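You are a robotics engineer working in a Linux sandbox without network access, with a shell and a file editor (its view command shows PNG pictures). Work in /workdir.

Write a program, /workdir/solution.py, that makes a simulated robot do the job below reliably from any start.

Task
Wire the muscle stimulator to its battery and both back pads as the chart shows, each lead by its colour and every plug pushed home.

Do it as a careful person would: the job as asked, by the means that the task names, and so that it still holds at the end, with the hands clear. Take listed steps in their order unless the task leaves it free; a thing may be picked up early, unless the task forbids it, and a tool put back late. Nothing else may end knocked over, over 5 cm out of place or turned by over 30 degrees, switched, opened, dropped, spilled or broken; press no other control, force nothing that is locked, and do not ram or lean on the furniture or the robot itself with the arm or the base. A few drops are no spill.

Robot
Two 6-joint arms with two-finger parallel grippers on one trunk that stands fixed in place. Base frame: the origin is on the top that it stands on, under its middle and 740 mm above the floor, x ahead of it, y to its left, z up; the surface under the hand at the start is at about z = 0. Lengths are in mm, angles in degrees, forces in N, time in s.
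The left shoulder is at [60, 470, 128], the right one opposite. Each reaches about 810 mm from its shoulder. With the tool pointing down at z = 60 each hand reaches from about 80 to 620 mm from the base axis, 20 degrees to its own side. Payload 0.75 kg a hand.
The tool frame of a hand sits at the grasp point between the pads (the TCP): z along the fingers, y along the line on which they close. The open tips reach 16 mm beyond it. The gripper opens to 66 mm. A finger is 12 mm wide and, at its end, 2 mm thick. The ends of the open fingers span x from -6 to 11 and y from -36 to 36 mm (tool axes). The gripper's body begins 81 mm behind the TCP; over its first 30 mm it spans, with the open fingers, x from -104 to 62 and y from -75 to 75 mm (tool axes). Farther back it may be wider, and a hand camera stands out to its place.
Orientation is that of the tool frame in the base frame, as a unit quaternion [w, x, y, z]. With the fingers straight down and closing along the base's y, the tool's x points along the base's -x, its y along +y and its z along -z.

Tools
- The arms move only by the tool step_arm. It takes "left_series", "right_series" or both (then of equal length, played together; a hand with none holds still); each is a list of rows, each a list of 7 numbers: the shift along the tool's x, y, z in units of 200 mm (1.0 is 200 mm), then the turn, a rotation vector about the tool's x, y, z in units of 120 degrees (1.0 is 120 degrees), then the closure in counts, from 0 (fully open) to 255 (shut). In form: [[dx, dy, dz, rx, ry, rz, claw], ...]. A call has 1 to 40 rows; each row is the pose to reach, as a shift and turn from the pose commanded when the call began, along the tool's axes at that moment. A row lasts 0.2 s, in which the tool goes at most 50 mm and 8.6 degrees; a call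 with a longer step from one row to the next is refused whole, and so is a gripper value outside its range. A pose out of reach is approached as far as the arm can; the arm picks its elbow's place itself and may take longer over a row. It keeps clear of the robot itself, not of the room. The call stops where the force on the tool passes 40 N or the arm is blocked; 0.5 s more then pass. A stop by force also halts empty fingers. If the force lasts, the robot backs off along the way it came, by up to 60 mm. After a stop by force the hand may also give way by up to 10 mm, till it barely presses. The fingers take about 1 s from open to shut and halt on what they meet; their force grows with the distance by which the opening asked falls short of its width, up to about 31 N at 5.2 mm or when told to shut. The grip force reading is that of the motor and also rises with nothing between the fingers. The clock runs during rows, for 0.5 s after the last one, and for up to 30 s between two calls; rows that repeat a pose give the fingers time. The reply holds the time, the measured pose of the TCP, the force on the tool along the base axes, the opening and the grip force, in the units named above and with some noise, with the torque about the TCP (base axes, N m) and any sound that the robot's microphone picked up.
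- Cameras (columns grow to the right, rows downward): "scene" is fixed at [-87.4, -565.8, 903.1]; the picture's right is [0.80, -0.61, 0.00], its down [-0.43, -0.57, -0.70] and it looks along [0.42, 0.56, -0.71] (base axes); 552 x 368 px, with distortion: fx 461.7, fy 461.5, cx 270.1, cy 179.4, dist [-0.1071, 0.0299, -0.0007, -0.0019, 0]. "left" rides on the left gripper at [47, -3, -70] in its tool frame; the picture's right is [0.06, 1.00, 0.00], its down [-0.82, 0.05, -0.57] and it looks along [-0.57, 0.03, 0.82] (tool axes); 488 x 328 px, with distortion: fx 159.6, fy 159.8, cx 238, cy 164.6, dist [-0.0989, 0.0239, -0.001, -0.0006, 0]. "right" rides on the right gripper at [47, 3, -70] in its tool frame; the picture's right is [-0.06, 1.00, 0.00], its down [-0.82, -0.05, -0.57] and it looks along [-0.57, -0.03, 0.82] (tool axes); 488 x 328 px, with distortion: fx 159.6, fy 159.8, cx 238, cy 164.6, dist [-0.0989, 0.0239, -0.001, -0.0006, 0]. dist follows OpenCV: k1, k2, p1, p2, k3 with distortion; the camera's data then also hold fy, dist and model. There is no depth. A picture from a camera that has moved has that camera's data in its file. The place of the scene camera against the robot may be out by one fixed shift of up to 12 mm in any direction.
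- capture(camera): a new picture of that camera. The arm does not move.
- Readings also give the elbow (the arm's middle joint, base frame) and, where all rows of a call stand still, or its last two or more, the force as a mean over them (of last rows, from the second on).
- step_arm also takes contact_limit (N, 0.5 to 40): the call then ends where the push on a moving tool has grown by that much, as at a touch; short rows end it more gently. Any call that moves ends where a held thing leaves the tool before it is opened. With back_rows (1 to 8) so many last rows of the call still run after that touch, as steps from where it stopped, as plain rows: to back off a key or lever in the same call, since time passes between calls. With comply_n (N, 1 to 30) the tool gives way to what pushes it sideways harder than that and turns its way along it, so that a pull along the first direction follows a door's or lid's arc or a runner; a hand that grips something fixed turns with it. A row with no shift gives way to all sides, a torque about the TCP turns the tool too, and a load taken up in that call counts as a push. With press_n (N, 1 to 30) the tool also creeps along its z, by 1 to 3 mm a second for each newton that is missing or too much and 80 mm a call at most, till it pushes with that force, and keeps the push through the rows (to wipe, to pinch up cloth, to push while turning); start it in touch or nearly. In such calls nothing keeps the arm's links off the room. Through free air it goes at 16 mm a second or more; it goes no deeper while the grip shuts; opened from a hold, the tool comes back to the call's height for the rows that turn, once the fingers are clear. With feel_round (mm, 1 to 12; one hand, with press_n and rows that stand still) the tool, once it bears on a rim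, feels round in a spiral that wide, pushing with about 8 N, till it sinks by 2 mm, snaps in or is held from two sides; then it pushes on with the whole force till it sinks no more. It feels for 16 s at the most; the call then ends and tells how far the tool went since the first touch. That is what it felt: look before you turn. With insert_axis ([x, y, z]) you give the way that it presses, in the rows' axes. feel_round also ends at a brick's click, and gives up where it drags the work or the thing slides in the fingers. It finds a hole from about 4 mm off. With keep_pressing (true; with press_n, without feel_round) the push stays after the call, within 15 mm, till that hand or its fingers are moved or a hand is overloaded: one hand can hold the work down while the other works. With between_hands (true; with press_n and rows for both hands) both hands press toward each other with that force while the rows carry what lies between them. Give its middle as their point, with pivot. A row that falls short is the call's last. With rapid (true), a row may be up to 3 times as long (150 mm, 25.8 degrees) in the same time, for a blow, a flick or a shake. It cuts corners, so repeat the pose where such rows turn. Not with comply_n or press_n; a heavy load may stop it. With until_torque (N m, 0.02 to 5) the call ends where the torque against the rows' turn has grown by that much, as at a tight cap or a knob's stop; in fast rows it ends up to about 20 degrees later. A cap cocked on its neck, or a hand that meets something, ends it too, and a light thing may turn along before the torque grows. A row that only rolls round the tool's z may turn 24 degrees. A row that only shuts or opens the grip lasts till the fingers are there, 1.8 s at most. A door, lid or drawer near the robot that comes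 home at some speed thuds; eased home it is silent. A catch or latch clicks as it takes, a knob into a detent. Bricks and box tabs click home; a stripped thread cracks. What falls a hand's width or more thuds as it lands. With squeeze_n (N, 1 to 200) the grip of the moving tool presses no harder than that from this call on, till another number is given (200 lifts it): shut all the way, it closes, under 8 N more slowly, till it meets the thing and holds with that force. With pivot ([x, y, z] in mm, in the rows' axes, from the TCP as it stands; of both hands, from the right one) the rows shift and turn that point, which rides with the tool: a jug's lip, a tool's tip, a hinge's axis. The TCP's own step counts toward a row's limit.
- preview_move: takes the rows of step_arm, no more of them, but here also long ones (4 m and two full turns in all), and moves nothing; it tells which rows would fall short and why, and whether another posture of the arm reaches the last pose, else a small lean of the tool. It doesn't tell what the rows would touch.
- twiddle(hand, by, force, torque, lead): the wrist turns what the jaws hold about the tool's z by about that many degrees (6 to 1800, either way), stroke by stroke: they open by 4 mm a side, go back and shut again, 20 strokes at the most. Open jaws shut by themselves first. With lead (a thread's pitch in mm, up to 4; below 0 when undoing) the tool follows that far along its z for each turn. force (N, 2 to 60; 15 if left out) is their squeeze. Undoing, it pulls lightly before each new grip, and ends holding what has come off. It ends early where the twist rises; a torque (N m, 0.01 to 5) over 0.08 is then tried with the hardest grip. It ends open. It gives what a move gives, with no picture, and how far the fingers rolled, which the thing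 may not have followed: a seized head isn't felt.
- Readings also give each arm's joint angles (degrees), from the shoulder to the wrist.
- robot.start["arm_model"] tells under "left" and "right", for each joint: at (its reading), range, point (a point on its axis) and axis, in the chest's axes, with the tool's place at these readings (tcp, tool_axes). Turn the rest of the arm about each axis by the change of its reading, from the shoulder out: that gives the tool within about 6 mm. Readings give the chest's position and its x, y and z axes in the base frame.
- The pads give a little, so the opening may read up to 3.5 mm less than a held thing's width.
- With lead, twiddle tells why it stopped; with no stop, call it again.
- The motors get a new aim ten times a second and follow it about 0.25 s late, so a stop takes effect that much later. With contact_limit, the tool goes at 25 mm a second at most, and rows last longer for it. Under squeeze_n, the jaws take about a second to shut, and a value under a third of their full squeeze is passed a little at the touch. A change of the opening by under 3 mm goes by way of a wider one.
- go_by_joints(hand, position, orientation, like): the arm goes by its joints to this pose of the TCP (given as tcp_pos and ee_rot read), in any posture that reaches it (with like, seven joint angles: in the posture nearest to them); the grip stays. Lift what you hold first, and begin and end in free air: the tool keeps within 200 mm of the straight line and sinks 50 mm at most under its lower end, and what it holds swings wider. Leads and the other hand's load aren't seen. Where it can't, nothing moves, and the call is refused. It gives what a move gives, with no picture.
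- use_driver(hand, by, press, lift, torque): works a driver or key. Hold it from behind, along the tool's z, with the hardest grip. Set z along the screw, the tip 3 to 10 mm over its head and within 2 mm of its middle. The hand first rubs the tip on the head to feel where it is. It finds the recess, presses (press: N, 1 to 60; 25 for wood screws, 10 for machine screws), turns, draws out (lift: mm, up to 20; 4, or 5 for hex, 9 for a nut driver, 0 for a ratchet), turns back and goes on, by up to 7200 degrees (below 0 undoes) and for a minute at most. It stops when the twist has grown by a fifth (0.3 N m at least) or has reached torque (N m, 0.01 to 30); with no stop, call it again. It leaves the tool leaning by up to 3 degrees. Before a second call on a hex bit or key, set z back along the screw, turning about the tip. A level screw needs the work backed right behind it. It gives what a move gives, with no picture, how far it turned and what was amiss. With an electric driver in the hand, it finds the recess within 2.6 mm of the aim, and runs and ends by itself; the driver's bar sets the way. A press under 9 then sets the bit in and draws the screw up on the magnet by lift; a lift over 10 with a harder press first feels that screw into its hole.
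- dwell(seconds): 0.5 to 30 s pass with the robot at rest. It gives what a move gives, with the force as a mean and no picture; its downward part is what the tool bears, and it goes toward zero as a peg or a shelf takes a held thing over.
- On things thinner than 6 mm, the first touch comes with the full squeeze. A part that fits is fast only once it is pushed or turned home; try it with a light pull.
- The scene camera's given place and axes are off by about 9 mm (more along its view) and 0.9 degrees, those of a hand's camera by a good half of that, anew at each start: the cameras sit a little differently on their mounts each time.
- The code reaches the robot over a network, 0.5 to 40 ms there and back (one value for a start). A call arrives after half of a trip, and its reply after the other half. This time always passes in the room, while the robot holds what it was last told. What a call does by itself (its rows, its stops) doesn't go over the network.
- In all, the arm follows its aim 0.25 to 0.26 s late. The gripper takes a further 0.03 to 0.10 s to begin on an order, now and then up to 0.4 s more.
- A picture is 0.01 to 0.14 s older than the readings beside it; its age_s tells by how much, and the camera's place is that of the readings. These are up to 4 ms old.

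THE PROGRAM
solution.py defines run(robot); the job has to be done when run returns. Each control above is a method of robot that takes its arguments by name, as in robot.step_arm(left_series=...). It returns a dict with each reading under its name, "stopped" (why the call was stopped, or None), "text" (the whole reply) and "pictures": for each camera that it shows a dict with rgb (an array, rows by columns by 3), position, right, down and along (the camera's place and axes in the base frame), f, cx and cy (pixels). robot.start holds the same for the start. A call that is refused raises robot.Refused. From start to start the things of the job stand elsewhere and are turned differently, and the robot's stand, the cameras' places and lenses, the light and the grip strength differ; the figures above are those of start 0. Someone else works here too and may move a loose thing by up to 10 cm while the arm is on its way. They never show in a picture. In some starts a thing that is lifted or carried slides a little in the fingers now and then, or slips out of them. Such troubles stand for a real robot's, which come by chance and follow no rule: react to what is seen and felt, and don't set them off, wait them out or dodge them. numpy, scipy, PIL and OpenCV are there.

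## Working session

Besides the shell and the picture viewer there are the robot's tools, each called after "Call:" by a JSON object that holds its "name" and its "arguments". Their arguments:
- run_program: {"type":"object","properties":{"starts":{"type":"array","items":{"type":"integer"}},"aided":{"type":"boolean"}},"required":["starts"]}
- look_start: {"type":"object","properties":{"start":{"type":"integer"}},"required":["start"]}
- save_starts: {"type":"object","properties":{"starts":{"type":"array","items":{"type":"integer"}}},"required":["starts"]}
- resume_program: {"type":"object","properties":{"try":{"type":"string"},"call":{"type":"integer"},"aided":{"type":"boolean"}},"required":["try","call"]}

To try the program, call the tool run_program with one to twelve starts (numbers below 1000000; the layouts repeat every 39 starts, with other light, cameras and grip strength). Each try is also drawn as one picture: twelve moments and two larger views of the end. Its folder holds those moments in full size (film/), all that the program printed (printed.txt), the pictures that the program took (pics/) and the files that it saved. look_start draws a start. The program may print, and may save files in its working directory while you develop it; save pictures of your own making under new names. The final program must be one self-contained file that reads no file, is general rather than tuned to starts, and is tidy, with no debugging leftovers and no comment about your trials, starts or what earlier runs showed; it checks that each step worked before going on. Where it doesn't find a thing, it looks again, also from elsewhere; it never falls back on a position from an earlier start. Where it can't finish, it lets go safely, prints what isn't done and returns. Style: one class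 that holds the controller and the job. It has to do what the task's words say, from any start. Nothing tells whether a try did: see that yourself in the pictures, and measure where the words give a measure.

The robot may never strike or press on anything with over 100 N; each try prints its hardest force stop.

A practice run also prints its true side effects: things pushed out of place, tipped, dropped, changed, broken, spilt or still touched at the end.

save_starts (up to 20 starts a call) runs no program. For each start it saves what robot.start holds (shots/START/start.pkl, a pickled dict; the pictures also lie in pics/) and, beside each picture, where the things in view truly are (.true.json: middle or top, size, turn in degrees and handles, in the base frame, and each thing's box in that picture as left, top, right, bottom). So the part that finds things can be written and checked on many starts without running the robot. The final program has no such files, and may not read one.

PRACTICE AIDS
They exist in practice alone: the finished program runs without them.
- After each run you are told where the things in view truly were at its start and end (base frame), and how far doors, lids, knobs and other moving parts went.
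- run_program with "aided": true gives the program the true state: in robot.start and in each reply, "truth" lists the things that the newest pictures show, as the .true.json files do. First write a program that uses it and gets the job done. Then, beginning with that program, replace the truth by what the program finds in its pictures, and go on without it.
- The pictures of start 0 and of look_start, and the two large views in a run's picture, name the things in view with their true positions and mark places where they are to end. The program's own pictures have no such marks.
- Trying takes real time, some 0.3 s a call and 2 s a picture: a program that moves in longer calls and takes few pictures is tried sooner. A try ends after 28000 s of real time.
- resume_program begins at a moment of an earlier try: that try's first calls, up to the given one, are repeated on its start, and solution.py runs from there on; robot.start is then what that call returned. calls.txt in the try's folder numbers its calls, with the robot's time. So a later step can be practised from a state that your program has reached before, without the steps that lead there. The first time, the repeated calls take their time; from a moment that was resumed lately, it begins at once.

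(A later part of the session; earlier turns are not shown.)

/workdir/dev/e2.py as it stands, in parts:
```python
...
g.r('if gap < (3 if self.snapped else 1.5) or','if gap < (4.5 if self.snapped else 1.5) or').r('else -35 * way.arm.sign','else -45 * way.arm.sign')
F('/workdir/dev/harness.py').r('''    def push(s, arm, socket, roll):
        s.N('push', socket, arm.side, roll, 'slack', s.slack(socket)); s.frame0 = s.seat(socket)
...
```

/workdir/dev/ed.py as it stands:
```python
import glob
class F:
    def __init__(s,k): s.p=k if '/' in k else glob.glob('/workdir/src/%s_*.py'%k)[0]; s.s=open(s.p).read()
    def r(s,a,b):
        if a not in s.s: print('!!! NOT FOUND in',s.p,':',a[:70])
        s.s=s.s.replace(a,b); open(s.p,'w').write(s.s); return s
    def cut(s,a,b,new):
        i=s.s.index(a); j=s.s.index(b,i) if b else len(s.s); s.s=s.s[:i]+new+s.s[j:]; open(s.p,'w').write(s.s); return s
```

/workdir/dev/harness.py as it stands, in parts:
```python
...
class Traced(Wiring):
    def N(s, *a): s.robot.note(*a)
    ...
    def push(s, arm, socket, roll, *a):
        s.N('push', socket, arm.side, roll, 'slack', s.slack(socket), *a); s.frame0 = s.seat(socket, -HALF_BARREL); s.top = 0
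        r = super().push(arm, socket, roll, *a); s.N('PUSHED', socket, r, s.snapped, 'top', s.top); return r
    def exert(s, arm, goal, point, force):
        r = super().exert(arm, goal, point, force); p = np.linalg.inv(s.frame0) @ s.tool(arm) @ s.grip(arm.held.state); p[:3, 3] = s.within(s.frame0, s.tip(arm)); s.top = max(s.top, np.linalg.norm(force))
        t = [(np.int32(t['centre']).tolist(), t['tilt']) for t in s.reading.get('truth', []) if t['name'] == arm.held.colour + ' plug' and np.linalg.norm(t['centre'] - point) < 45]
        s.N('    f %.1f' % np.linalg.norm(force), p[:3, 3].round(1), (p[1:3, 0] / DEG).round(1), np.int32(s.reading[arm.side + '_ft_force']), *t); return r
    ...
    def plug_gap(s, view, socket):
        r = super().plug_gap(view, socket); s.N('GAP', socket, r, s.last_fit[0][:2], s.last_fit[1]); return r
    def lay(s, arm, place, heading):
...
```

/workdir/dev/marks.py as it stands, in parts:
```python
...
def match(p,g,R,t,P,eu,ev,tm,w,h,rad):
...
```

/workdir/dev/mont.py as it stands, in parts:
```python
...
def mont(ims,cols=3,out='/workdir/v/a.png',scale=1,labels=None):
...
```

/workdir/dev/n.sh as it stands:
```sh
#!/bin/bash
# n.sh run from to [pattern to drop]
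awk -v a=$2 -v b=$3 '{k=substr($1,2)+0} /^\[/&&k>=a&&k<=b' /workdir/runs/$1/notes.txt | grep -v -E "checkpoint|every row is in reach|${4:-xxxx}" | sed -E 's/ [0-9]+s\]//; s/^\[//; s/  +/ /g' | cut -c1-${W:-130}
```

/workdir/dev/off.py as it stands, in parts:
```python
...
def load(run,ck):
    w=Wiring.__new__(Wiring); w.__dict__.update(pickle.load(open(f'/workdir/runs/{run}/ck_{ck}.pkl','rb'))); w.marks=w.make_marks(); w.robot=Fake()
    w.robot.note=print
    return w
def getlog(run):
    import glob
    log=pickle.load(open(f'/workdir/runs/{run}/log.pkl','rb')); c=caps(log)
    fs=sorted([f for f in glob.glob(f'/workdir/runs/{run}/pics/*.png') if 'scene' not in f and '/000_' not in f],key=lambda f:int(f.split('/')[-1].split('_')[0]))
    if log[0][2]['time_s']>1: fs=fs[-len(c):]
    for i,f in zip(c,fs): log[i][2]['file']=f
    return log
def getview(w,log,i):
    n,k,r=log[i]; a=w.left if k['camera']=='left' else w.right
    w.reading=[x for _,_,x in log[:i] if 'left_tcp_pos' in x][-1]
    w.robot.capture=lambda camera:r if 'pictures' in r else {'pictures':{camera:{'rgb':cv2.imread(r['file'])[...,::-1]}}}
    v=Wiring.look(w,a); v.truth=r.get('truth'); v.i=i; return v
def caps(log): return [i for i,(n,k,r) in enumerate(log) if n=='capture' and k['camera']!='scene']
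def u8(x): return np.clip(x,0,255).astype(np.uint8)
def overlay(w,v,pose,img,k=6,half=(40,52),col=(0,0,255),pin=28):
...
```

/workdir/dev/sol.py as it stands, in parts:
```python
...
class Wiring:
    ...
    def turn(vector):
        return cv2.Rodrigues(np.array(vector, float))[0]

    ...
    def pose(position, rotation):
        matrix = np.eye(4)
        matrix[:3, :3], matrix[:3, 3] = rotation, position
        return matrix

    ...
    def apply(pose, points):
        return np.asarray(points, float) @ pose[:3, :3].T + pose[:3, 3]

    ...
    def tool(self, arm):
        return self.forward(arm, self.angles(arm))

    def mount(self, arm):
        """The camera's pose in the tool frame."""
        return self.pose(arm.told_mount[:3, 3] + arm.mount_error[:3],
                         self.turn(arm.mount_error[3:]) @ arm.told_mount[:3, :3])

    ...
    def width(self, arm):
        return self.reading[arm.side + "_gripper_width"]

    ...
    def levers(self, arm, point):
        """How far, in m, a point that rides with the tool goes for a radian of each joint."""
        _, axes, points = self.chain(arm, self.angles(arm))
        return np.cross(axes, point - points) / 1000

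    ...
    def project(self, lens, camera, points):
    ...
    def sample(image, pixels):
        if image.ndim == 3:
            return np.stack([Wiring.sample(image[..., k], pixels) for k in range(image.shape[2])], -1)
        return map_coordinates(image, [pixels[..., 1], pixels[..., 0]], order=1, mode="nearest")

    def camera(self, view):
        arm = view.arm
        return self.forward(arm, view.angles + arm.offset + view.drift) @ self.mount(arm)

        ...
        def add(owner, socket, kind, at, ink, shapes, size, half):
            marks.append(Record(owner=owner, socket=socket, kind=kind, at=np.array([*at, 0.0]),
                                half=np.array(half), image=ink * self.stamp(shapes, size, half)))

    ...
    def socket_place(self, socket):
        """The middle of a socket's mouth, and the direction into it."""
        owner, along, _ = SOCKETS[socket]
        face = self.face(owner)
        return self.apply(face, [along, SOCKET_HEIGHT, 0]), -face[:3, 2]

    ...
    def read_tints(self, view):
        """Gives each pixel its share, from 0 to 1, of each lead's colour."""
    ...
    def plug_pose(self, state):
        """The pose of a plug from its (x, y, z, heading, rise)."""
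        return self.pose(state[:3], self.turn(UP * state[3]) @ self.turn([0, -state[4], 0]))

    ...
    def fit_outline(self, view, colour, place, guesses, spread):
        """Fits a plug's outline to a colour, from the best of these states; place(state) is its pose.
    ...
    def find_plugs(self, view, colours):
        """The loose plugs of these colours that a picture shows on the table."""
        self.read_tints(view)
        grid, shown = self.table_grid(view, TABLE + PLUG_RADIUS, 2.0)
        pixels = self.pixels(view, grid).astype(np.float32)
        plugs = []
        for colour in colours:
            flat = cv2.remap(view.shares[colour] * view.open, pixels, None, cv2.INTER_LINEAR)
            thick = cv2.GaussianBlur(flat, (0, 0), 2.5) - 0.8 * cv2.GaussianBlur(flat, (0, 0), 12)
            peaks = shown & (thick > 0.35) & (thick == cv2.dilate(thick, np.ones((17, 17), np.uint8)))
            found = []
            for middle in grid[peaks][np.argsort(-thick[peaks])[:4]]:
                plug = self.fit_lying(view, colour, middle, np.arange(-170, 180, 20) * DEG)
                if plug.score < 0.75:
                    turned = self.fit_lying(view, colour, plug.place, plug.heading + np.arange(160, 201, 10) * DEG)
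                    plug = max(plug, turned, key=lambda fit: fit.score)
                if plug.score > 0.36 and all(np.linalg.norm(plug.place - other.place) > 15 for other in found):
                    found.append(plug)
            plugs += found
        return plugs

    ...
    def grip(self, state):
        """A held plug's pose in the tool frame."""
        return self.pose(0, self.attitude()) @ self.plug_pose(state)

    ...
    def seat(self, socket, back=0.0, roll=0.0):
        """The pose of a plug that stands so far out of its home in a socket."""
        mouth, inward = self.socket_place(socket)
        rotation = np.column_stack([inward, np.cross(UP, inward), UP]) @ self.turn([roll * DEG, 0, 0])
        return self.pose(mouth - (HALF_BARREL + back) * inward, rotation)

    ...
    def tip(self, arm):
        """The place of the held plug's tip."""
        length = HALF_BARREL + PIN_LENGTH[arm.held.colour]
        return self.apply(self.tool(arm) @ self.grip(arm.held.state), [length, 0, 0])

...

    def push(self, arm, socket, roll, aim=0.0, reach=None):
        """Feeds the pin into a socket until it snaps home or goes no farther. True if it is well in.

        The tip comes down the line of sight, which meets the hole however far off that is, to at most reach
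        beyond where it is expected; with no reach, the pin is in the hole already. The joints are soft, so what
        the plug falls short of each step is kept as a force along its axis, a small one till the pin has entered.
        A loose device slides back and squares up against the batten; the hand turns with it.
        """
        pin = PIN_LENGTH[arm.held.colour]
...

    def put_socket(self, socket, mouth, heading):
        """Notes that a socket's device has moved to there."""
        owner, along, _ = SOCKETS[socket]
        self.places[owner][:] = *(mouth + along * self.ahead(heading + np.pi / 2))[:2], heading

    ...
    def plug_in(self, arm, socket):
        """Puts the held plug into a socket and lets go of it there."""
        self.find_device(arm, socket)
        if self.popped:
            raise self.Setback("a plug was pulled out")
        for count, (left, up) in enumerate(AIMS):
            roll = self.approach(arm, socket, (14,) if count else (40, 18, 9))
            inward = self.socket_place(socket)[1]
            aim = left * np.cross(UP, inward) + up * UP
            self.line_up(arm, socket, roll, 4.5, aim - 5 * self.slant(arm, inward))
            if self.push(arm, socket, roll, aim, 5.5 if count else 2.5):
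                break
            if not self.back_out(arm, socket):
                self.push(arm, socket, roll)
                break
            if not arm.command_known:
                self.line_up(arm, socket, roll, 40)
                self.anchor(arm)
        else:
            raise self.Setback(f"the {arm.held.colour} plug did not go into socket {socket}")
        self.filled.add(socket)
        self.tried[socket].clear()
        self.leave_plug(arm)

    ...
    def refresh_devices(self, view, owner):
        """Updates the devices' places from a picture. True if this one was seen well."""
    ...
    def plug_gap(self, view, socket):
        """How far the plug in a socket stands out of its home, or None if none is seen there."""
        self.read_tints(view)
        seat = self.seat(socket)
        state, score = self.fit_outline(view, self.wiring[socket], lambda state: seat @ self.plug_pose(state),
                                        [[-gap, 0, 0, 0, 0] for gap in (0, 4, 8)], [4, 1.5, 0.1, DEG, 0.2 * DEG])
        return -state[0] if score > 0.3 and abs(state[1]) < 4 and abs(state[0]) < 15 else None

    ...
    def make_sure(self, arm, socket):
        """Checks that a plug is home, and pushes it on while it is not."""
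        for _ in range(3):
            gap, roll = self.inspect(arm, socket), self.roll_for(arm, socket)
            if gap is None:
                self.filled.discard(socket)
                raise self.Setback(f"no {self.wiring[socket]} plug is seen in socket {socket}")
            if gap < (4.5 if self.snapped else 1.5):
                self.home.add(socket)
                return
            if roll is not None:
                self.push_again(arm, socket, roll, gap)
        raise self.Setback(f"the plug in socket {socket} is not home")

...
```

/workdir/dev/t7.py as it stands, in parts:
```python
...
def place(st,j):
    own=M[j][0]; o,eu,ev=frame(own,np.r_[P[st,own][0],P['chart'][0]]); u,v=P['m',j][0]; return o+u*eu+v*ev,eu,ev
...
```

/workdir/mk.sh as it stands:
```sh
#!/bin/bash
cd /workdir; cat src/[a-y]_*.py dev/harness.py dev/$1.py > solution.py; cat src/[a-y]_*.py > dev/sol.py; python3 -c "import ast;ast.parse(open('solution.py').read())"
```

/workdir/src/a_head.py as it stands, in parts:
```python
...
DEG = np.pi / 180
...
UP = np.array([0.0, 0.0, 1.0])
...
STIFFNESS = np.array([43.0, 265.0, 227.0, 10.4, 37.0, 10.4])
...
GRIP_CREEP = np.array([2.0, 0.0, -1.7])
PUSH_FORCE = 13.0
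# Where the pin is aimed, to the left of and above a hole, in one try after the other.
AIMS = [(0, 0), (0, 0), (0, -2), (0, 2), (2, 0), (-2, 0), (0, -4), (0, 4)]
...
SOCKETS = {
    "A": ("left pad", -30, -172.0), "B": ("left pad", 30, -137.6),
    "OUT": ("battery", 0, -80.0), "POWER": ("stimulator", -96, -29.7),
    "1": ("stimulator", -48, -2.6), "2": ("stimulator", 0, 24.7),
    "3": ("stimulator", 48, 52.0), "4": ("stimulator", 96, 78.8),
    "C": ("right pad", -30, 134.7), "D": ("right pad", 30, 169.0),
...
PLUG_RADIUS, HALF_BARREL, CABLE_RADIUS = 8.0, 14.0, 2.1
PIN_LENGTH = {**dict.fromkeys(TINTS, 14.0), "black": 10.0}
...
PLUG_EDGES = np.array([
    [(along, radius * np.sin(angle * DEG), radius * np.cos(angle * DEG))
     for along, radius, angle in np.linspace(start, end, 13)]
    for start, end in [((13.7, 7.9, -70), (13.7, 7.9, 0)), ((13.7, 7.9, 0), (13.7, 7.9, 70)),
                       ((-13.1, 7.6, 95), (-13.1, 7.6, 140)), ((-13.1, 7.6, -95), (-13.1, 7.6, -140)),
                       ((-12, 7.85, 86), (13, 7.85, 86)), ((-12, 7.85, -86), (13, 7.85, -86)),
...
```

View /workdir/v/a.png

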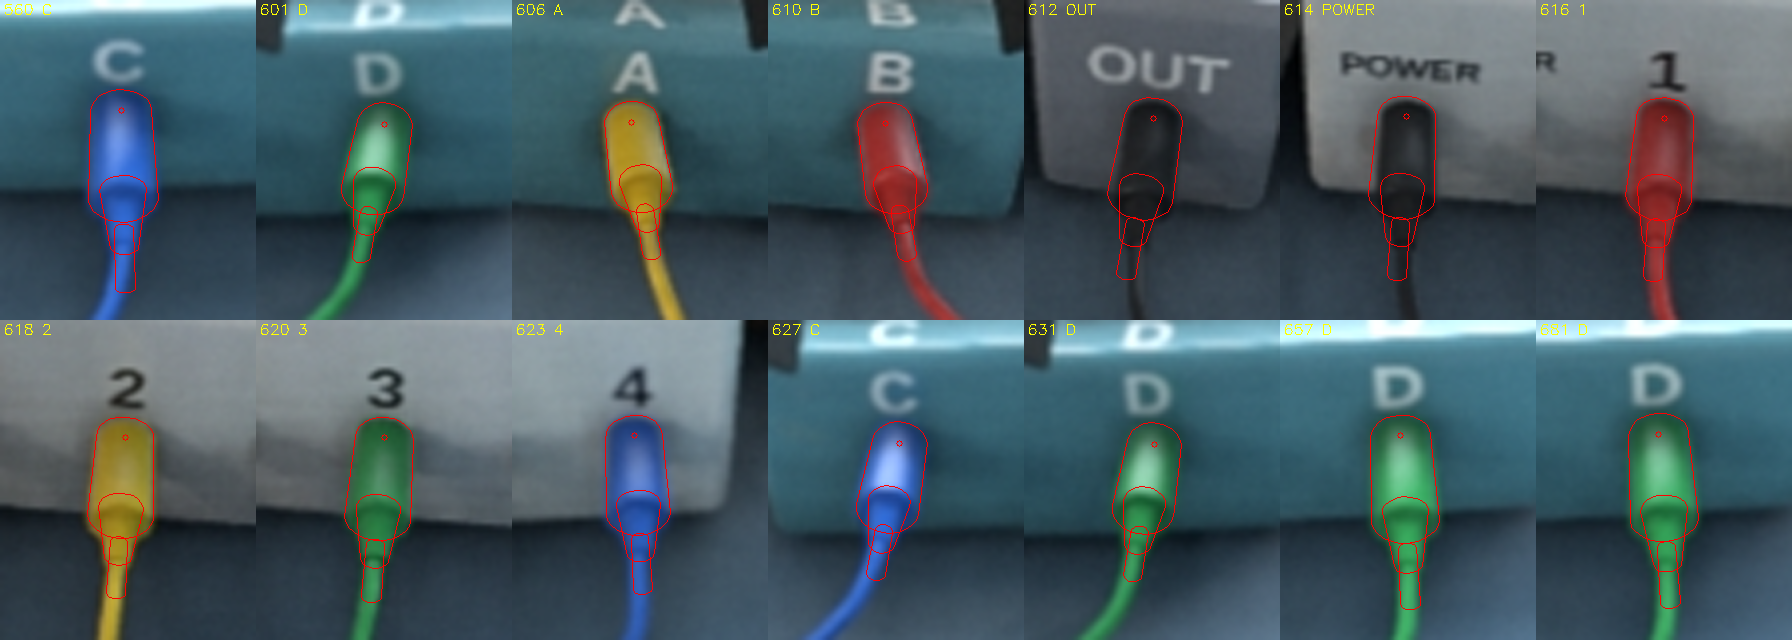

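```bash
cd /workdir/dev; cat mont.py | head -20; cat > e1.py <<'E'
from ed import F
F('e').cut("    def fit_grip(",None,'''    def edge_scores(self, view, camera, poses):
        """How clearly a picture shows the edges of a plug's barrel in each of these poses."""
        level = cv2.GaussianBlur(view.rgb, (0, 0), 0.6) / 100
        pixels = self.project(view.arm.lens, camera, [self.apply(pose, PLUG_EDGES) for pose in poses])
        along = np.gradient(pixels, axis=2)
        along *= 0.8 / np.linalg.norm(along, axis=-1, keepdims=True)
        steps = [np.linalg.norm(self.sample(level, pixels + step) - self.sample(level, pixels - step), axis=-1)
                 for step in (along[..., ::-1] * [1, -1], along)]
        return (np.sqrt(steps[0] + 0.01) - np.sqrt(steps[1] + 0.01)).mean((1, 2))

    def fit_grip(self, view, expected):
        """The state of the plug in the fingers, found by its edges, and how clear these are."""
        # The plug may lie farther forward, nearer to the camera, or with its pin higher.
        modes = np.array([[1, 0, 0, 0, 0], [-0.5, 0, 0.87, 0, 0], [0, 0, 0, 0, DEG]])
        changes = np.array(list(itertools.product(np.arange(-12, 12, 0.6), [0], range(-24, 25, 4))))
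        for scale in (1, 1, 1, 0.5, 0.25, 0):
            scores = self.edge_scores(view, self.mount(view.arm), map(self.grip, expected + changes @ modes))
            best = np.argmax(scores - np.log1p(np.abs(changes) / [3, 3, 6]) @ [0.02, 0.05, 0.025])
            change = changes[best]
            changes = change + scale * np.array(list(itertools.product((-1, 0, 1), repeat=3))) * [0.4, 1.5, 2]
        return expected + change @ modes, scores[best]
''')
F('g').cut("        seat = self.seat(socket)\n        state, score","    def inspect",'''        seat = self.seat(socket)
        state, score = self.fit_outline(view, self.wiring[socket], lambda state: seat @ self.plug_pose(state),
                                        [[-gap, 0, 0, 0, 0] for gap in (0, 4, 8)], [4, 1.5, 0.1, DEG, 0.2 * DEG])
        states = [(-gap, aside, 0, 0, 0) for gap in np.arange(-3, 14, 0.3) for aside in np.arange(-1.2, 1.3, 0.4)]
        edges = self.edge_scores(view, self.camera(view), [seat @ self.plug_pose(state) for state in states])
        self.dbg = state, score, edges.max(), edges.reshape(-1, 7).max(1)
        return -states[edges.argmax()][0]

''')
E
python3 e1.py; cd ..; ./mk.sh x3; cd dev; cat > t54.py <<'E'
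from off import *
import re,glob
for run in sys.argv[1:]:
    log=getlog(run); cks=sorted(int(f.split('_')[-1][:-4]) for f in glob.glob(f'/workdir/runs/{run}/ck_*.pkl')); print('\n',run)
    for l in open(f'/workdir/runs/{run}/notes.txt'):
        m=re.match(r'\[(\d+) \d+s\] +GAP (\S+) (\S+)',l)
        if not m: continue
        i,s=int(m[1]),m[2]; ck=min([c for c in cks if c>=i] or [cks[-1]]); w=load(run,ck); v=getview(w,log,i); w.filled.add(s)
        ok=w.refresh_devices(v,SOCKETS[s][0]); g=w.plug_gap(v,s)
        print('%d %s %.1f (%.2f %.2f)'%(i,s,g,w.dbg[2],w.dbg[1]),end='; ' if ok else '!; ')
        for o in SOCKETS:
            if SOCKETS[o][0]==SOCKETS[s][0] and o not in w.filled and abs(SOCKETS[o][1]-SOCKETS[s][1])<61:
                w.plug_gap(v,o); print('<%s %.2f %.2f>'%(o,w.dbg[2],w.dbg[1]),end=' ')
E
python3 t54.py 014_start{0,2,4,5,21}
```

```text
import cv2,numpy as np,sys,glob
def mont(ims,cols=3,out='/workdir/v/a.png',scale=1,labels=None):
    h=max(i.shape[0] for i in ims); w=max(i.shape[1] for i in ims)
    o=[]
    for k,i in enumerate(ims):
        if i.ndim==2: i=np.dstack([i]*3)
        c=np.zeros((h,w,3),np.uint8); c[:i.shape[0],:i.shape[1]]=i
        if scale!=1: c=cv2.resize(c,None,fx=scale,fy=scale,interpolation=cv2.INTER_CUBIC)
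        if labels: 
            cv2.putText(c,str(labels[k]),(3,14),0,0.5,(0,0,0),3);cv2.putText(c,str(labels[k]),(3,14),0,0.5,(0,255,255),1)
        o.append(c)
    while len(o)%cols: o.append(o[0]*0)
    cv2.imwrite(out,np.vstack([np.hstack(o[j:j+cols]) for j in range(0,len(o),cols)]))
if __name__=='__main__':
    fs=sys.argv[3:]
    mont([cv2.imread(f) if 'scene' in f or 'film' in f else cv2.imread(f)[::-1,::-1] for f in fs],int(sys.argv[1]),scale=float(sys.argv[2]),labels=[f.split('/')[-1][:-4] for f in fs])

 014_start0
97 2 0.9 (0.26 0.89); <1 -0.00 0.00> <3 0.00 0.00> 152 1 0.6 (0.36 0.91); <POWER 0.07 0.02> 193 POWER 1.8 (0.38 0.79); 234 4 0.6 (0.34 0.94); <3 0.03 0.00> 323 3 0.3 (0.33 0.94); 383 B 5.4 (0.30 0.91); <A 0.02 0.00> 397 B 0.3 (0.30 0.89); <A 0.03 0.00> 445 A 4.5 (0.50 0.92); 460 A 0.6 (0.41 0.85); 501 OUT 1.5 (0.30 0.51); 560 C -0.0 (0.28 0.95); <D 0.03 0.01> 601 D 1.5 (0.18 0.67); 606 A 0.3 (0.44 0.84); 610 B 0.3 (0.34 0.83); 612 OUT 0.9 (0.32 0.58); 614 POWER 1.2 (0.40 0.81); 616 1 0.3 (0.36 0.90); 618 2 1.5 (0.42 0.91); 620 3 0.3 (0.31 0.94); 623 4 0.6 (0.33 0.92); 627 C 1.2 (0.23 0.69); 631 D 1.8 (0.20 0.66); 657 D 0.3 (0.25 0.85); 681 D 0.3 (0.26 0.86); 
 014_start2
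65 2 0.6 (0.36 0.84); <1 0.06 0.00> <3 0.03 0.00> 151 4 -0.0 (0.33 0.95); <3 0.09 0.00> 201 POWER 1.2 (0.35 0.54); <1 0.06 0.00> 242 1 0.3 (0.33 0.83); 308 3 -0.0 (0.29 0.92); 369 A 0.6 (0.47 0.84); <B 0.05 0.00> 409 OUT 0.9 (0.21 0.48); 449 B 0.6 (0.30 0.85); 486 C 0.6 (0.30 0.90); <D 0.07 -0.00> 527 D 1.5 (0.28 0.92); 532 A 0.9 (0.38 0.81); 534 B 0.9 (0.31 0.88); 536 OUT 0.9 (0.22 0.54); 538 POWER 0.6 (0.32 0.67); 541 1 0.3 (0.35 0.89); 545 2 0.3 (0.34 0.87); 547 3 0.3 (0.29 0.91); 549 4 -0.0 (0.29 0.96); 553 C 1.2 (0.30 0.75); 557 D 1.2 (0.27 0.94); 
 014_start4
78 4 1.5 (0.25 0.79); <3 0.04 0.00> 119 2 0.3 (0.39 0.78); <1 0.04 0.00> <3 0.06 0.00> 157 POWER 0.6 (0.38 0.64); <1 0.06 0.00> 202 1 0.3 (0.35 0.83); 297 3 0.3 (0.31 0.86); 365 A 4.8 (0.56 0.83); <B 0.03 0.00> 385 A 0.3 (0.51 0.86); <B 0.04 0.00> 427 B 1.2 (0.38 0.89); 464 OUT 1.5 (0.25 0.38); 512 C 0.9 (0.28 0.83); <D 0.06 0.00> 562 D 2.1 (0.27 0.86); 565 A 0.6 (0.54 0.79); 567 B 1.2 (0.39 0.87); 569 OUT 1.5 (0.27 0.36); 571 POWER 0.3 (0.41 0.56); 573 1 0.3 (0.38 0.78); 578 2 0.3 (0.34 0.85); 580 3 0.3 (0.33 0.92); 582 4 1.5 (0.30 0.94); 586 C 0.9 (0.29 0.75); 590 D 1.5 (0.27 0.84); 
 014_start5
98 4 0.3 (0.31 0.89); <3 0.05 0.00> 141 2 0.6 (0.42 0.88); <1 0.05 0.00> <3 0.05 0.00> 198 POWER 0.9 (0.37 0.33); <1 0.02 0.00> 239 1 0.9 (0.34 0.88); 290 3 0.3 (0.27 0.90); 354 C 1.8 (0.34 0.75); <D 0.05 0.00> 390 A -0.0 (0.57 0.91); <B 0.05 0.00> 426 OUT -0.0 (0.27 0.21); 428 OUT 0.3 (0.25 -0.11); 430 OUT -0.0 (0.28 -0.39); 470 B -0.0 (0.38 0.91); 525 D 0.9 (0.27 0.86); 530 A -0.6 (0.50 0.86); 534 B -0.0 (0.37 0.90); 536 OUT 0.3 (0.28 0.32); 538 POWER 0.9 (0.33 -0.12); 540 POWER 0.6 (0.36 -0.14); 542 POWER 2.1 (0.44 -0.40); 544 1 0.9 (0.36 0.88); 547 2 -0.0 (0.49 0.88); 549 3 0.3 (0.28 0.93); 551 4 -0.0 (0.31 0.89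); 555 C 2.1 (0.35 0.73); 559 D 1.2 (0.27 0.82); 
 014_start21
72 2 0.6 (0.42 0.89); <1 0.04 0.00> <3 0.07 0.00> 130 4 0.9 (0.41 0.90); <3 0.07 0.00> 175 1 -0.0 (0.44 0.88); <POWER 0.07 -0.02> 436 POWER 1.2 (0.45 0.94); 480 3 1.5 (0.38 0.94); 531 C 0.9 (0.29 0.96); <D 0.04 0.00> 573 A 0.3 (0.50 0.95); <B 0.03 0.00> 639 B 3.6 (0.36 0.95); 653 B 0.9 (0.36 0.96); 696 OUT 0.3 (0.34 0.65); 741 D 0.6 (0.18 0.89); 746 A -0.0 (0.40 0.93); 750 B 0.9 (0.36 0.96); 752 OUT 0.3 (0.34 0.67); 754 POWER 1.5 (0.46 0.93); 756 1 0.3 (0.45 0.89); 759 2 0.9 (0.42 0.89); 763 3 0.9 (0.33 0.89); 765 4 0.6 (0.41 0.90); 769 C -0.0 (0.21 0.93); 773 D 1.5 (0.18 0.84); 
```

```bash
cd /workdir/dev; W=100 ./n.sh 014_start21 186 300 "settle|closed|follow" | awk 'NR<75'
```

```text
186 refresh stimulator True [ 0.54 -0.82 -0.25] 5
189 grip [ 2.06 -12.08] [ 1.8 0. -5.5] 0.21 14.1
191 grip [ 2.06 -12.08] [ 3.49 -2.94 -0.5 ] 0.29 14.1
194 grip [ 2.06 -12.08] [ 1.5 0. -4.5] 0.21 14.1
197 push POWER right 24 slack 0 [0. 0. 0.] 2.5
198 f 0.0 [-3.3 0.2 -0.4] [ 0.2 -0.2] [ -8 -14 0] ([411, 92, 39], 93)
199 f 0.4 [-2. -0.7 0.2] [0.2 0. ] [-3 -5 0] ([412, 91, 39], 93)
200 f 0.5 [-1.7 -0.5 -0. ] [0.2 0.1] [-4 -6 0] ([413, 91, 39], 93)
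201 f 0.8 [-0.7 -0.9 -0.3] [0.3 0.1] [ -8 -11 0] ([413, 91, 39], 93)
202 f 1.0 [-0.3 -0.9 -0.2] [0.2 0. ] [-10 -14 0] ([414, 91, 39], 93)
203 f 1.4 [ 0.1 -0.9 -0.2] [0.3 0.2] [-10 -12 0] ([414, 91, 39], 93)
204 f 1.8 [ 1.7 -0.8 -0.1] [0.2 0.6] [-8 -7 1] ([416, 91, 39], 93)
205 f 2.0 [ 2. -0.9 -0.1] [0.2 0.6] [-11 -10 2] ([416, 91, 39], 93)
206 f 2.4 [ 2.5 -1. -0.2] [0.5 0.6] [-8 -7 2] ([416, 91, 39], 94)
207 f 2.9 [ 3. -0.9 -0.2] [0.5 0.8] [-14 -11 1] ([417, 91, 39], 94)
208 f 3.4 [ 3.9 -0.9 -0.6] [0.7 1.1] [-15 -14 2] ([418, 91, 38], 95)
209 f 0.0 [ 3.6 -0.5 -0.5] [0.8 1.3] [ 5 8 -1] ([418, 91, 38], 95)
209 PUSHED POWER False False top 3.38
211 grip [ 2.06 -12.08] [ 1.4 0. -6.5] 0.26 14.1
211 back out True
213 grip [ 2.06 -12.08] [ 1.3 0. -6.5] 0.26 14.1
215 push POWER right 24 slack 0 [0. 0. 0.] 5.5
216 f 0.0 [-3.4 -0.8 2.1] [0. 0.2] [ -7 -14 0] ([411, 91, 41], 93)
217 f 0.1 [-1.7 -1. 0.2] [0. 0.2] [ -9 -14 0] ([413, 91, 39], 93)
218 f 0.2 [-0.7 -0.9 0.3] [0. 0.] [-10 -15 1] ([414, 91, 39], 93)
219 f 0.4 [ 0.1 -0.8 -0. ] [ 0.1 -0. ] [-11 -17 0] ([414, 91, 39], 93)
220 f 0.6 [ 1.4 -0.2 -0.5] [0.3 0.2] [-11 -17 1] ([416, 91, 38], 95)
221 f 0.8 [ 1.5 -0.2 -0.6] [0.3 0.2] [-13 -18 0] ([416, 91, 38], 95)
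222 f 1.2 [ 1.7 0. -1.6] [0.2 0.1] [-14 -18 1] ([416, 91, 38], 96)
223 f 1.6 [ 2.5 0.5 -2.3] [0.1 0.1] [-14 -19 0] ([417, 92, 37], 98)
224 f 1.9 [ 2.5 0.6 -2.5] [0.3 0.1] [-12 -12 2] ([417, 92, 37], 98)
225 f 2.4 [ 2.6 0.5 -2.5] [0.4 0.2] [-6 -1 3] ([417, 92, 37], 98)
226 f 3.0 [ 3. 0.9 -3.4] [0.1 0.3] [-5 1 2] ([417, 92, 36], 100)
227 f 3.5 [ 3. 1. -3.5] [0.5 0.6] [-7 2 3] ([417, 92, 36], 100)
228 f 4.1 [ 3.2 1. -3.5] [0.8 0.8] [-12 -3 1] ([417, 92, 36], 101)
229 f 4.7 [ 3.4 0.8 -3.7] [0.5 0.9] [-11 -2 3] ([417, 92, 36], 101)
230 f 5.2 [ 3.5 0.8 -3.6] [0.6 1.1] [-11 0 0] ([417, 92, 36], 101)
231 f 0.0 [ 3.2 1.1 -3.4] [0.9 1.3] [-3 -7 -3] ([417, 92, 36], 101)
231 PUSHED POWER False False top 5.19
233 grip [ 2.06 -12.08] [ 1.4 0. -4.5] 0.25 14.1
233 back out True
235 grip [ 2.06 -12.08] [ 1.77 -0.65 -4. ] 0.27 14.1
237 push POWER right 24 slack 0 [-0. 0. -2.] 5.5
238 f 0.0 [-5.2 -0.1 -0.2] [ 0.4 -0. ] [ -8 -12 0] ([408, 91, 39], 92)
239 f 0.3 [-1.3 -2.2 0.4] [0. 0.2] [ -8 -12 0] ([412, 90, 40], 91)
240 f 0.1 [-0.7 -0.6 -0.6] [-0. 0.] [-10 -17 1] ([412, 91, 39], 93)
241 f 0.3 [-0.4 -0.3 -0.8] [ 0.2 -0. ] [-10 -17 1] ([413, 91, 39], 93)
242 f 0.6 [ 1.5 -0.4 -0.9] [0.3 0. ] [ -9 -14 1] ([415, 91, 39], 93)
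243 f 0.7 [ 2.6 0.3 -2.8] [ 0.2 -0. ] [-12 -17 1] ([415, 92, 37], 96)
244 f 0.9 [ 2.9 0.7 -3.8] [ 0.2 -0. ] [-12 -16 1] ([416, 92, 36], 99)
245 f 1.2 [ 3.3 1.3 -5. ] [ 0.2 -0.2] [-13 -18 0] ([416, 92, 36], 101)
246 f 1.6 [ 3.6 1.6 -5.4] [0.2 0.1] [-11 -13 2] ([416, 93, 35], 102)
247 f 2.0 [ 3.7 1.8 -5.6] [0.3 0.1] [-15 -16 1] ([416, 93, 35], 102)
248 f 2.5 [ 3.8 1.8 -5.8] [0.4 0.2] [-14 -15 0] ([416, 93, 35], 103)
249 f 3.1 [ 3.9 1.7 -6. ] [0.2 0.2] [-15 -13 0] ([416, 93, 35], 103)
250 f 3.6 [ 4.2 2. -6.2] [0.8 0.7] [ 1 14 -1] ([417, 93, 34], 104)
251 f 4.2 [ 4.2 1.8 -6.1] [0.8 0.7] [-5 6 -4] ([417, 93, 34], 104)
252 f 4.7 [ 4.2 1.8 -6.2] [0.7 0.7] [-15 -9 -3] ([417, 93, 34], 104)
253 f 0.0 [ 4. 2.2 -6.1] [0.7 0.7] [-1 -3 -1] ([417, 93, 34], 104)
253 PUSHED POWER False False top 4.74
255 grip [ 2.06 -12.08] [2.5 0. 0. ] 0.27 14.1
255 back out True
257 grip [ 2.06 -12.08] [2.6 0. 0. ] 0.28 14.1
258 push POWER right 24 slack 0 [0. 0. 2.] 5.5
259 f 0.0 [-2.3 -0.4 2.9] [0.3 0.1] [ -9 -13 -1] ([411, 90, 42], 96)
260 f 0.0 [-0.7 1.3 1.6] [0.1 0.1] [ -9 -13 0] ([412, 92, 41], 96)
261 f 0.1 [-0.2 1.6 2.2] [0.1 0. ] [ -9 -13 0] ([412, 93, 41], 96)
262 f 0.3 [ 1.2 0.7 -1.5] [ 0.1 -0.3] [ -8 -12 1] ([414, 92, 38], 95)
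263 f 0.5 [ 2.8 0.8 -1.7] [ 0.2 -0.1] [-3 -3 2] ([415, 92, 38], 96)
264 f 0.6 [ 2.9 1. -2. ] [ 0.3 -0.1] [-10 -14 1] ([415, 92, 37], 96)
265 f 0.9 [ 3.4 1. -1.9] [ 0.3 -0. ] [-15 -20 0] ([416, 92, 37], 96)
266 f 1.2 [ 3.4 0.9 -2. ] [ 0.2 -0.1] [-14 -17 0] ([416, 92, 37], 96)
267 f 1.7 [ 4.1 1.1 -2. ] [0.3 0.2] [-4 0 0] ([416, 92, 37], 97)
268 f 2.0 [ 4.2 1.3 -2.3] [0.3 0.1] [-17 -17 0] ([417, 92, 37], 97)
```

```bash
cd /workdir/dev; (W=100 ./n.sh 014_start5 169 183; W=100 ./n.sh 014_start5 496 504;  W=100 ./n.sh 014_start5 518 520;  W=100 ./n.sh 014_start21 597 605; W=100 ./n.sh 014_start21 611 630) | grep -v -E "settle|closed|follow|grip"
```

```text
169 push POWER right 24 slack 5.64 [0. 0. 0.] 2.5
170 f 0.0 [-3.1 -1.6 -0.2] [ 0. -0.3] [ -8 -12 0] ([403, 80, 39], 89)
171 f 0.1 [-0.3 -0.9 -0.6] [-0.1 -0.3] [ -7 -12 0] ([405, 80, 39], 89)
172 f 0.0 [ 0.4 0.8 -0.9] [ 0.5 -0.2] [ -9 -13 0] ([406, 82, 39], 89)
173 f 0.2 [ 0.5 0.9 -0.9] [ 0.1 -0.3] [-10 -15 1] ([406, 82, 39], 89)
174 f 0.5 [ 0.7 1.1 -1.3] [ 0.2 -0.1] [0 4 5] ([406, 82, 38], 90)
175 f 0.9 [ 0.6 1. -1.2] [ 0.4 -0. ] [-8 -7 0] ([406, 82, 38], 90)
176 f 1.3 [ 0.9 1.4 -1.5] [0.4 0.1] [0 7 3] ([406, 83, 38], 91)
177 f 1.7 [ 0.8 1.3 -1.4] [0.1 0.1] [-10 -12 2] ([406, 83, 38], 92)
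178 f 2.2 [ 1.1 1.3 -1.2] [0.7 0.3] [-12 -11 2] ([406, 82, 38], 92)
179 f 2.7 [ 1.2 1.2 -1.2] [0.7 0.4] [-13 -13 2] ([407, 82, 38], 92)
180 f 3.3 [ 4.1 0.6 -0.9] [0.5 0.8] [-13 -8 1] ([409, 82, 38], 94)
181 f 3.2 [ 4.7 0.5 -0.9] [0.9 0.9] [-18 -16 2] ([410, 82, 38], 94)
182 f 3.7 [ 5.5 0.7 -1.1] [0.8 0.7] [-18 -18 2] ([411, 82, 38], 94)
183 f 0.0 [ 6.1 1.1 -0.9] [0.6 0.6] [3 8 0] ([412, 82, 38], 94)
183 PUSHED POWER False False top 3.69
496 push D right 0 slack 4.62 [0. 0. 0.] 2.5
497 f 0.0 [-2.6 1.3 2.6] [0.3 0.1] [-6 -3 0] ([404, -273, 42], 89)
498 f 0.0 [0.9 2.1 1.4] [ 0.2 -0. ] [-7 -3 0] ([407, -272, 41], 89)
499 f 0.0 [ 1.8 0.6 -0.5] [ 0. -0.2] [-2 -1 3] ([408, -273, 40], 89)
500 f 0.6 [ 2. 0.6 -0.7] [ 0.5 -0.4] [-12 -5 4] ([408, -274, 39], 89)
501 f 1.5 [ 2.1 0.6 -1.1] [ 0.1 -0.1] [-5 0 5] ([408, -273, 39], 90)
502 f 2.7 [ 2.1 0.5 -1.1] [ 0.5 -0.1] [-17 -5 5] ([408, -274, 39], 90)
503 f 0.0 [ 1.9 0.5 -0.7] [ 0.5 -0. ] [0 0 0] ([408, -274, 39], 90)
503 PUSHED D False False top 2.74
518 step_arm SAYS ['heard: snap']
518 f 2.9 [14.4 0. -1. ] [1.4 0.1] [-17 -5 3] ([420, -275, 39], 92)
519 f 0.0 [14.5 0.4 -1.1] [ 1.4 -0. ] [-1 0 2] ([420, -275, 39], 92)
519 PUSHED D True True top 2.94
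597 push B left 0 slack 12.25 [0. 0. 0.] 2.5
598 f 0.0 [-2.1 -0.3 1.9] [-0.3 0. ] [-4 1 1] ([396, 284, 41], 90)
599 f 0.0 [ 0.2 0.7 -1.1] [ 0. -0.1] [-5 3 1] ([398, 286, 39], 89)
600 f 0.1 [ 0.5 0.2 -1.7] [ 0. -0.2] [-10 3 3] ([398, 285, 38], 90)
601 f 0.7 [ 0.5 0. -2.5] [-0.1 -0.3] [-13 4 4] ([398, 285, 37], 91)
602 f 1.7 [ 0.5 0.1 -2.4] [-0.3 -0.3] [-11 2 2] ([398, 285, 37], 91)
603 f 2.9 [ 1.2 -0.1 -2.2] [-0.6 -0. ] [-15 2 3] ([399, 285, 38], 92)
604 f 0.0 [ 1.6 -0.4 -2. ] [-0.6 0.1] [ 0 -1 3] ([400, 285, 38], 92)
604 PUSHED B False False top 2.91
611 push B left 0 slack 12.2 [0. 0. 0.] 5.5
612 f 0.0 [-1.9 -0.1 0.4] [-0.1 -0. ] [-5 3 0] ([396, 285, 41], 91)
613 f 0.0 [-0.5 -1.2 -0.7] [-0.2 0.1] [-6 2 1] ([398, 284, 39], 91)
614 f 0.3 [ 1.5 -0.5 -0.9] [-0.1 0.1] [-7 3 1] ([400, 285, 39], 91)
615 f 0.5 [ 1.8 -0.9 -2.3] [-0.2 -0. ] [-10 5 4] ([400, 284, 38], 93)
616 f 1.3 [ 2. -0.7 -2.9] [-0.3 -0.2] [-12 3 3] ([400, 285, 38], 93)
617 f 2.4 [ 5.1 -0.1 -2.1] [-0.9 0.5] [-6 0 -1] ([403, 286, 38], 95)
618 f 2.0 [ 7.6 -0.3 -2.2] [-0.8 0.6] [-12 3 1] ([405, 286, 38], 95)
619 f 2.0 [ 7.7 -0.2 -2.3] [-0.8 0.4] [-15 4 3] ([405, 286, 38], 95)
620 f 3.2 [ 8.1 -0.2 -2.9] [-0.8 0.2] [-17 4 4] ([406, 286, 38], 96)
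621 f 4.4 [10.6 -0.6 -3.7] [-1.3 0.6] [-17 3 3] ([408, 286, 37], 97)
622 f 4.4 [12.3 -1.6 -3.9] [-1.9 0.7] [-18 0 2] ([410, 286, 37], 98)
623 f 4.9 [13. -1.9 -3.9] [-2.9 0.7] [-19 0 1] ([411, 286, 37], 98)
624 f 6.1 [13.1 -1.9 -3.9] [-3.2 0.6] [-16 -4 1] ([411, 286, 37], 98)
625 f 7.3 [13.2 -2. -4. ] [-3.8 0.6] [-20 -2 3] ([411, 287, 37], 98)
626 f 8.5 [13.2 -1.8 -4. ] [-4. 0.6] [-22 -3 2] ([411, 287, 37], 98)
627 f 9.7 [14.8 -1.3 -3.4] [-4.6 1. ] [-23 -3 3] ([411, 288, 37], 98)
628 f 10.3 [21.5 6.4 -2.9] [-5.2 1.4] [-23 -1 2] ([415, 297, 37], 97)
629 f 8.3 [23.9 7.8 -3.2] [-9.8 1. ] [-14 -6 4] ([417, 301, 37], 97)
630 f 8.5 [24.6 7.5 -3.5] [-11.1 0.8] [-27 1 8] ([417, 301, 37], 98)
```

```bash
cd /workdir/dev; cat > e1.py <<'E'
from ed import F
F('g').cut("        self.read_tints(view)\n        seat = self.seat(socket)","    def inspect",'''        seat = self.seat(socket)
        states = [(-gap, aside, 0, 0, 0) for gap in np.arange(-3, 14, 0.3) for aside in np.arange(-1.2, 1.3, 0.4)]
        scores = self.edge_scores(view, self.camera(view), [seat @ self.plug_pose(state) for state in states])
        return -states[scores.argmax()][0] if scores.max() > 0.13 else None

''').r("if gap < (4.5 if self.snapped else 1.5):","if gap < (3.3 if self.snapped else 1.7):")
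F('f').cut("    def push(self","    def put_socket",'''    def push(self, arm, socket, roll, aim=None):
        """Feeds the pin into a socket until it snaps home or goes no farther. True if it is well in.

        The tip comes down the line of sight, which meets the hole however far off that is, and keeps the height
        at which it touches. With no aim, the pin is in the hole already. The joints are soft, so what the plug
        falls short of each step is kept as a force along its axis, a smaller one till the pin has entered.
        A loose device slides back and squares up against the batten; the hand turns with it.
        """
        pin = PIN_LENGTH[arm.held.colour]
        from_tip = np.linalg.inv(self.grip(arm.held.state) @ self.pose([HALF_BARREL + pin, 0, 0], np.eye(3)))
        mouth, inward = self.socket_place(socket)
        skew, slack, slant = self.places[SOCKETS[socket][0]][2], self.slack(socket), self.slant(arm, inward)
        point, left = self.tip(arm), np.cross(UP, inward)
        line, heading, force, lift = np.r_[point[:2], mouth[2]], skew, 0.0, 0.0
        touched = entered = aim is None
        self.snapped = False
        for _ in range(70):
            depth = (point - mouth) @ inward
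            if not touched:
                line = mouth + aim + np.clip(depth + (1.5 if force < 0.3 else -0.7), -3, 1.2) * slant
                touched = force > 1 or depth > 4
            if not entered and depth > 4.5 + (slack if force > 2.5 else 0):
                entered, line = True, np.r_[point[:2], line[2] + np.clip(point[2] - line[2], -0.5, 1)]
            if force > (PUSH_FORCE if entered else ENTRY_FORCE) or depth > pin + slack + 8:
                break
            heading = skew * np.clip(1 - (depth - pin + 4) / (slack + 2), 0, 1)
            ahead, miss = self.ahead(heading), line - point
            lift = np.clip(lift + 0.5 * touched * (miss[2] - np.clip(miss[2], -0.8, 0.8)), -4, 4)
            step = (2.5 if force < 5 else 1.5) * ahead + (0.3 if entered else 1) * (miss @ left) * left
            goal = self.pose(point + step + (miss[2] + lift) * UP,
                             self.turn(heading * UP) @ self.turn([roll * DEG, 0, 0]))
            going = self.exert(arm, goal @ from_tip, point, force * ahead)
            moved, point = (self.tip(arm) - point) @ ahead, self.tip(arm)
            strain = -ahead @ self.reading[arm.side + "_ft_force"]
            if self.snapped or not going or self.width(arm) < 11 or strain > STRAIN_LIMIT:
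                break
            give = 1000 * (np.square(self.levers(arm, point) @ ahead) / STIFFNESS).sum()
            force = max(force + np.clip((2.5 - moved) / give * min(1 + force / 2, 2.2), -2, 1.2), 0)
        self.exert(arm, self.tool(arm), point, np.zeros(3))
        depth = (self.tip(arm) - mouth) @ inward
        inside = pin if self.snapped else np.clip(depth - slack, 0, pin)
        if depth > 4:
            self.put_socket(socket, self.tip(arm) - inside * self.ahead(heading), heading)
        return inside > 7

''').r("self.push(arm, socket, roll, aim, 5.5 if count else 2.5)","self.push(arm, socket, roll, aim)")
F('a').r("PUSH_FORCE = 13.0\n","""# The most that a push adds to the joints' friction, before and after the pin has entered, and
# the reading at which any push ends (N).
ENTRY_FORCE, PUSH_FORCE, STRAIN_LIMIT = 6.0, 11.0, 29.0
""")
F('/workdir/dev/harness.py').r("s.N('GAP', socket, r, s.last_fit[0][:2], s.last_fit[1])","s.N('GAP', socket, r)")
E
python3 e1.py; (W=250 ./n.sh 014_start0 0 158 "  f |settle|follow|grip |refresh|closed"; echo;  W=250 ./n.sh 014_start2 0 160 "  f |settle|follow|grip |refresh|closed") | grep -E "black|SETB" | sed -E 's/(yellow|blue|red|green)\([^)]*\) ?//g'
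```

```text
20 saw black(260,466 h89 s0.90 c0.0) 
20 saw black(237,-53 h-79 s0.79 c0.0)
20 saw black(237,-49 h281 s0.54 c0.0)
20 saw black(310,256 h108 s0.38 c0.0) 
20 saw black(232,-42 h119 s0.36 c0.0) 
20 scan yellow blue black red green
25 saw black(174,-314 h169 s0.40 c0.0) black(238,-54 h-77 s0.57 c0.0) 
28 saw black(262,470 h89 s0.93 c0.0) 
31 saw black(328,403 h85 s0.63 c0.0) 
34 saw black(262,466 h92 s0.36 c0.0) black(321,203 h97 s0.68 c0.0) 
37 saw black(261,466 h89 s0.91 c0.0) 
40 saw black(236,-57 h-84 s0.42 c0.0)
152 == NEXT POWER ['black(262,470 h89 s0.93 c0.0)', 'black(321,203 h97 s0.68 c0.0)']
154 SETBACK the black plug is not where it was seen
155 == NEXT POWER ['black(262,470 h89 s0.93 c0.0)', 'black(328,403 h85 s0.63 c0.0)']
158 saw black(264,465 h88 s0.81 c0.0)
20 saw black(294,-243 h-86 s0.48 c0.0)
20 saw black(280,278 h91 s0.72 c0.0) 
20 saw black(295,-206 h281 s0.67 c0.0) 
20 saw black(292,-243 h-89 s0.76 c0.0) black(389,-173 h94 s0.37 c0.0) 
20 saw black(300,204 h84 s0.73 c0.0) 
20 saw black(292,-248 h-91 s0.63 c0.1) 
20 scan yellow blue black red green
26 saw black(284,271 h92 s0.89 c0.0) 
104 SETBACK the blue plug sits askew in the fingers
151 == NEXT POWER ['black(284,271 h92 s0.89 c0.0)', 'black(300,204 h84 s0.73 c0.0)']
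155 SETBACK the black plug is not where it was seen
156 == NEXT POWER ['black(284,271 h92 s0.89 c0.0)', 'black(295,-206 h281 s0.67 c0.0)']
159 saw black(295,-245 h276 s0.77 c0.3)
```

```bash
cd /workdir; ./mk.sh x3; cd dev; cat t34.py; cat > t55.py <<'E'
from off import *
ims=[]
for run,ck,calls in (('014_start0',40,(25,31,34,40)),('014_start2',26,range(21)),('014_start6',26,range(21))):
    log=getlog(run); w=load(run,ck)
    for i in caps(log):
        if i>ck: break
        v=getview(w,log,i)
        for p in w.find_plugs(v,['black']):
            d=min([np.linalg.norm(np.array(t['centre'])[:2]-p.place[:2]) for t in v.truth if t['name']=='black plug'] or [99])
            P=w.plug_pose([*p.place,p.heading,0])
            a=overlay(w,v,P,v.rgb*1.5,k=3,half=(26,26),col=(0,0,255)); b=overlay(w,v,P,v.shares['black']*255,k=3,half=(26,26))
            c=np.int32(w.pixels(v,P[:3,3])); lo=np.maximum(c-26,0); a=cv2.resize(u8(v.rgb*1.4)[lo[1]:lo[1]+52,lo[0]:lo[0]+52,::-1],None,fx=3,fy=3,interpolation=cv2.INTER_CUBIC)[::-1,::-1]
            im=np.hstack([a,b]).copy(); cv2.putText(im,'%s:%d s%.2f r%d %s'%(run[9:],i,p.score,p.range,'T' if d<15 else 'FALSE'),(3,14),0,.5,(0,255,255)); ims.append(im)
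mont(ims,6)
E
python3 t55.py
```

```text
# detector evaluation: t34.py out run...
from off import *
import glob,time
cv2.setNumThreads(1)
rows=[]
for run in sys.argv[2:]:
    log=getlog(run); cks=sorted(int(f.split('_')[-1][:-4]) for f in glob.glob(f'/workdir/runs/{run}/ck_*.pkl'))
    for i in caps(log)[12:]:
        if not rows or rows[-1][0]!=run or ck!=max([c for c in cks if c<=i] or cks[:1]): ck=max([c for c in cks if c<=i] or cks[:1]); w=load(run,ck)
        v=getview(w,log,i)
        if v.width<20: continue
        found=w.find_plugs(v,TINTS); eye=w.camera(v)[:3,3]
        T=[t for t in v.truth if t['name'].endswith('plug')]
        for t in T:
            col=t['name'].split()[0]; c=np.array(t['centre'])+[0,0,3.5]; t['p']=eye+(c-eye)*(11.5-eye[2])/(c[2]-eye[2])
            m=[p for p in found if p.colour==col and np.linalg.norm(p.place-t['p'])<16]; found=[p for p in found if not any(p is q for q in m)]
            px=w.pixels(v,c+[(0,0,0),(14,0,0),(-14,0,0),(0,14,0),(0,-14,0)])
            vis=(px>0).all() and (px<v.arm.lens.size-1).all() and w.sample(v.open,px).min()>0.9 and np.hypot(*(c-eye)[:2])<1.5*(eye[2]-11.5) and c[2]<25
            if vis: rows.append((run,i,col,1,max([p.score for p in m] or [0]),np.linalg.norm(c-eye),px[0]))
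        for p in found: rows.append((run,i,p.colour,0,p.score,p.range,w.pixels(v,p.place)))
pickle.dump(rows,open(sys.argv[1],'wb'))
```

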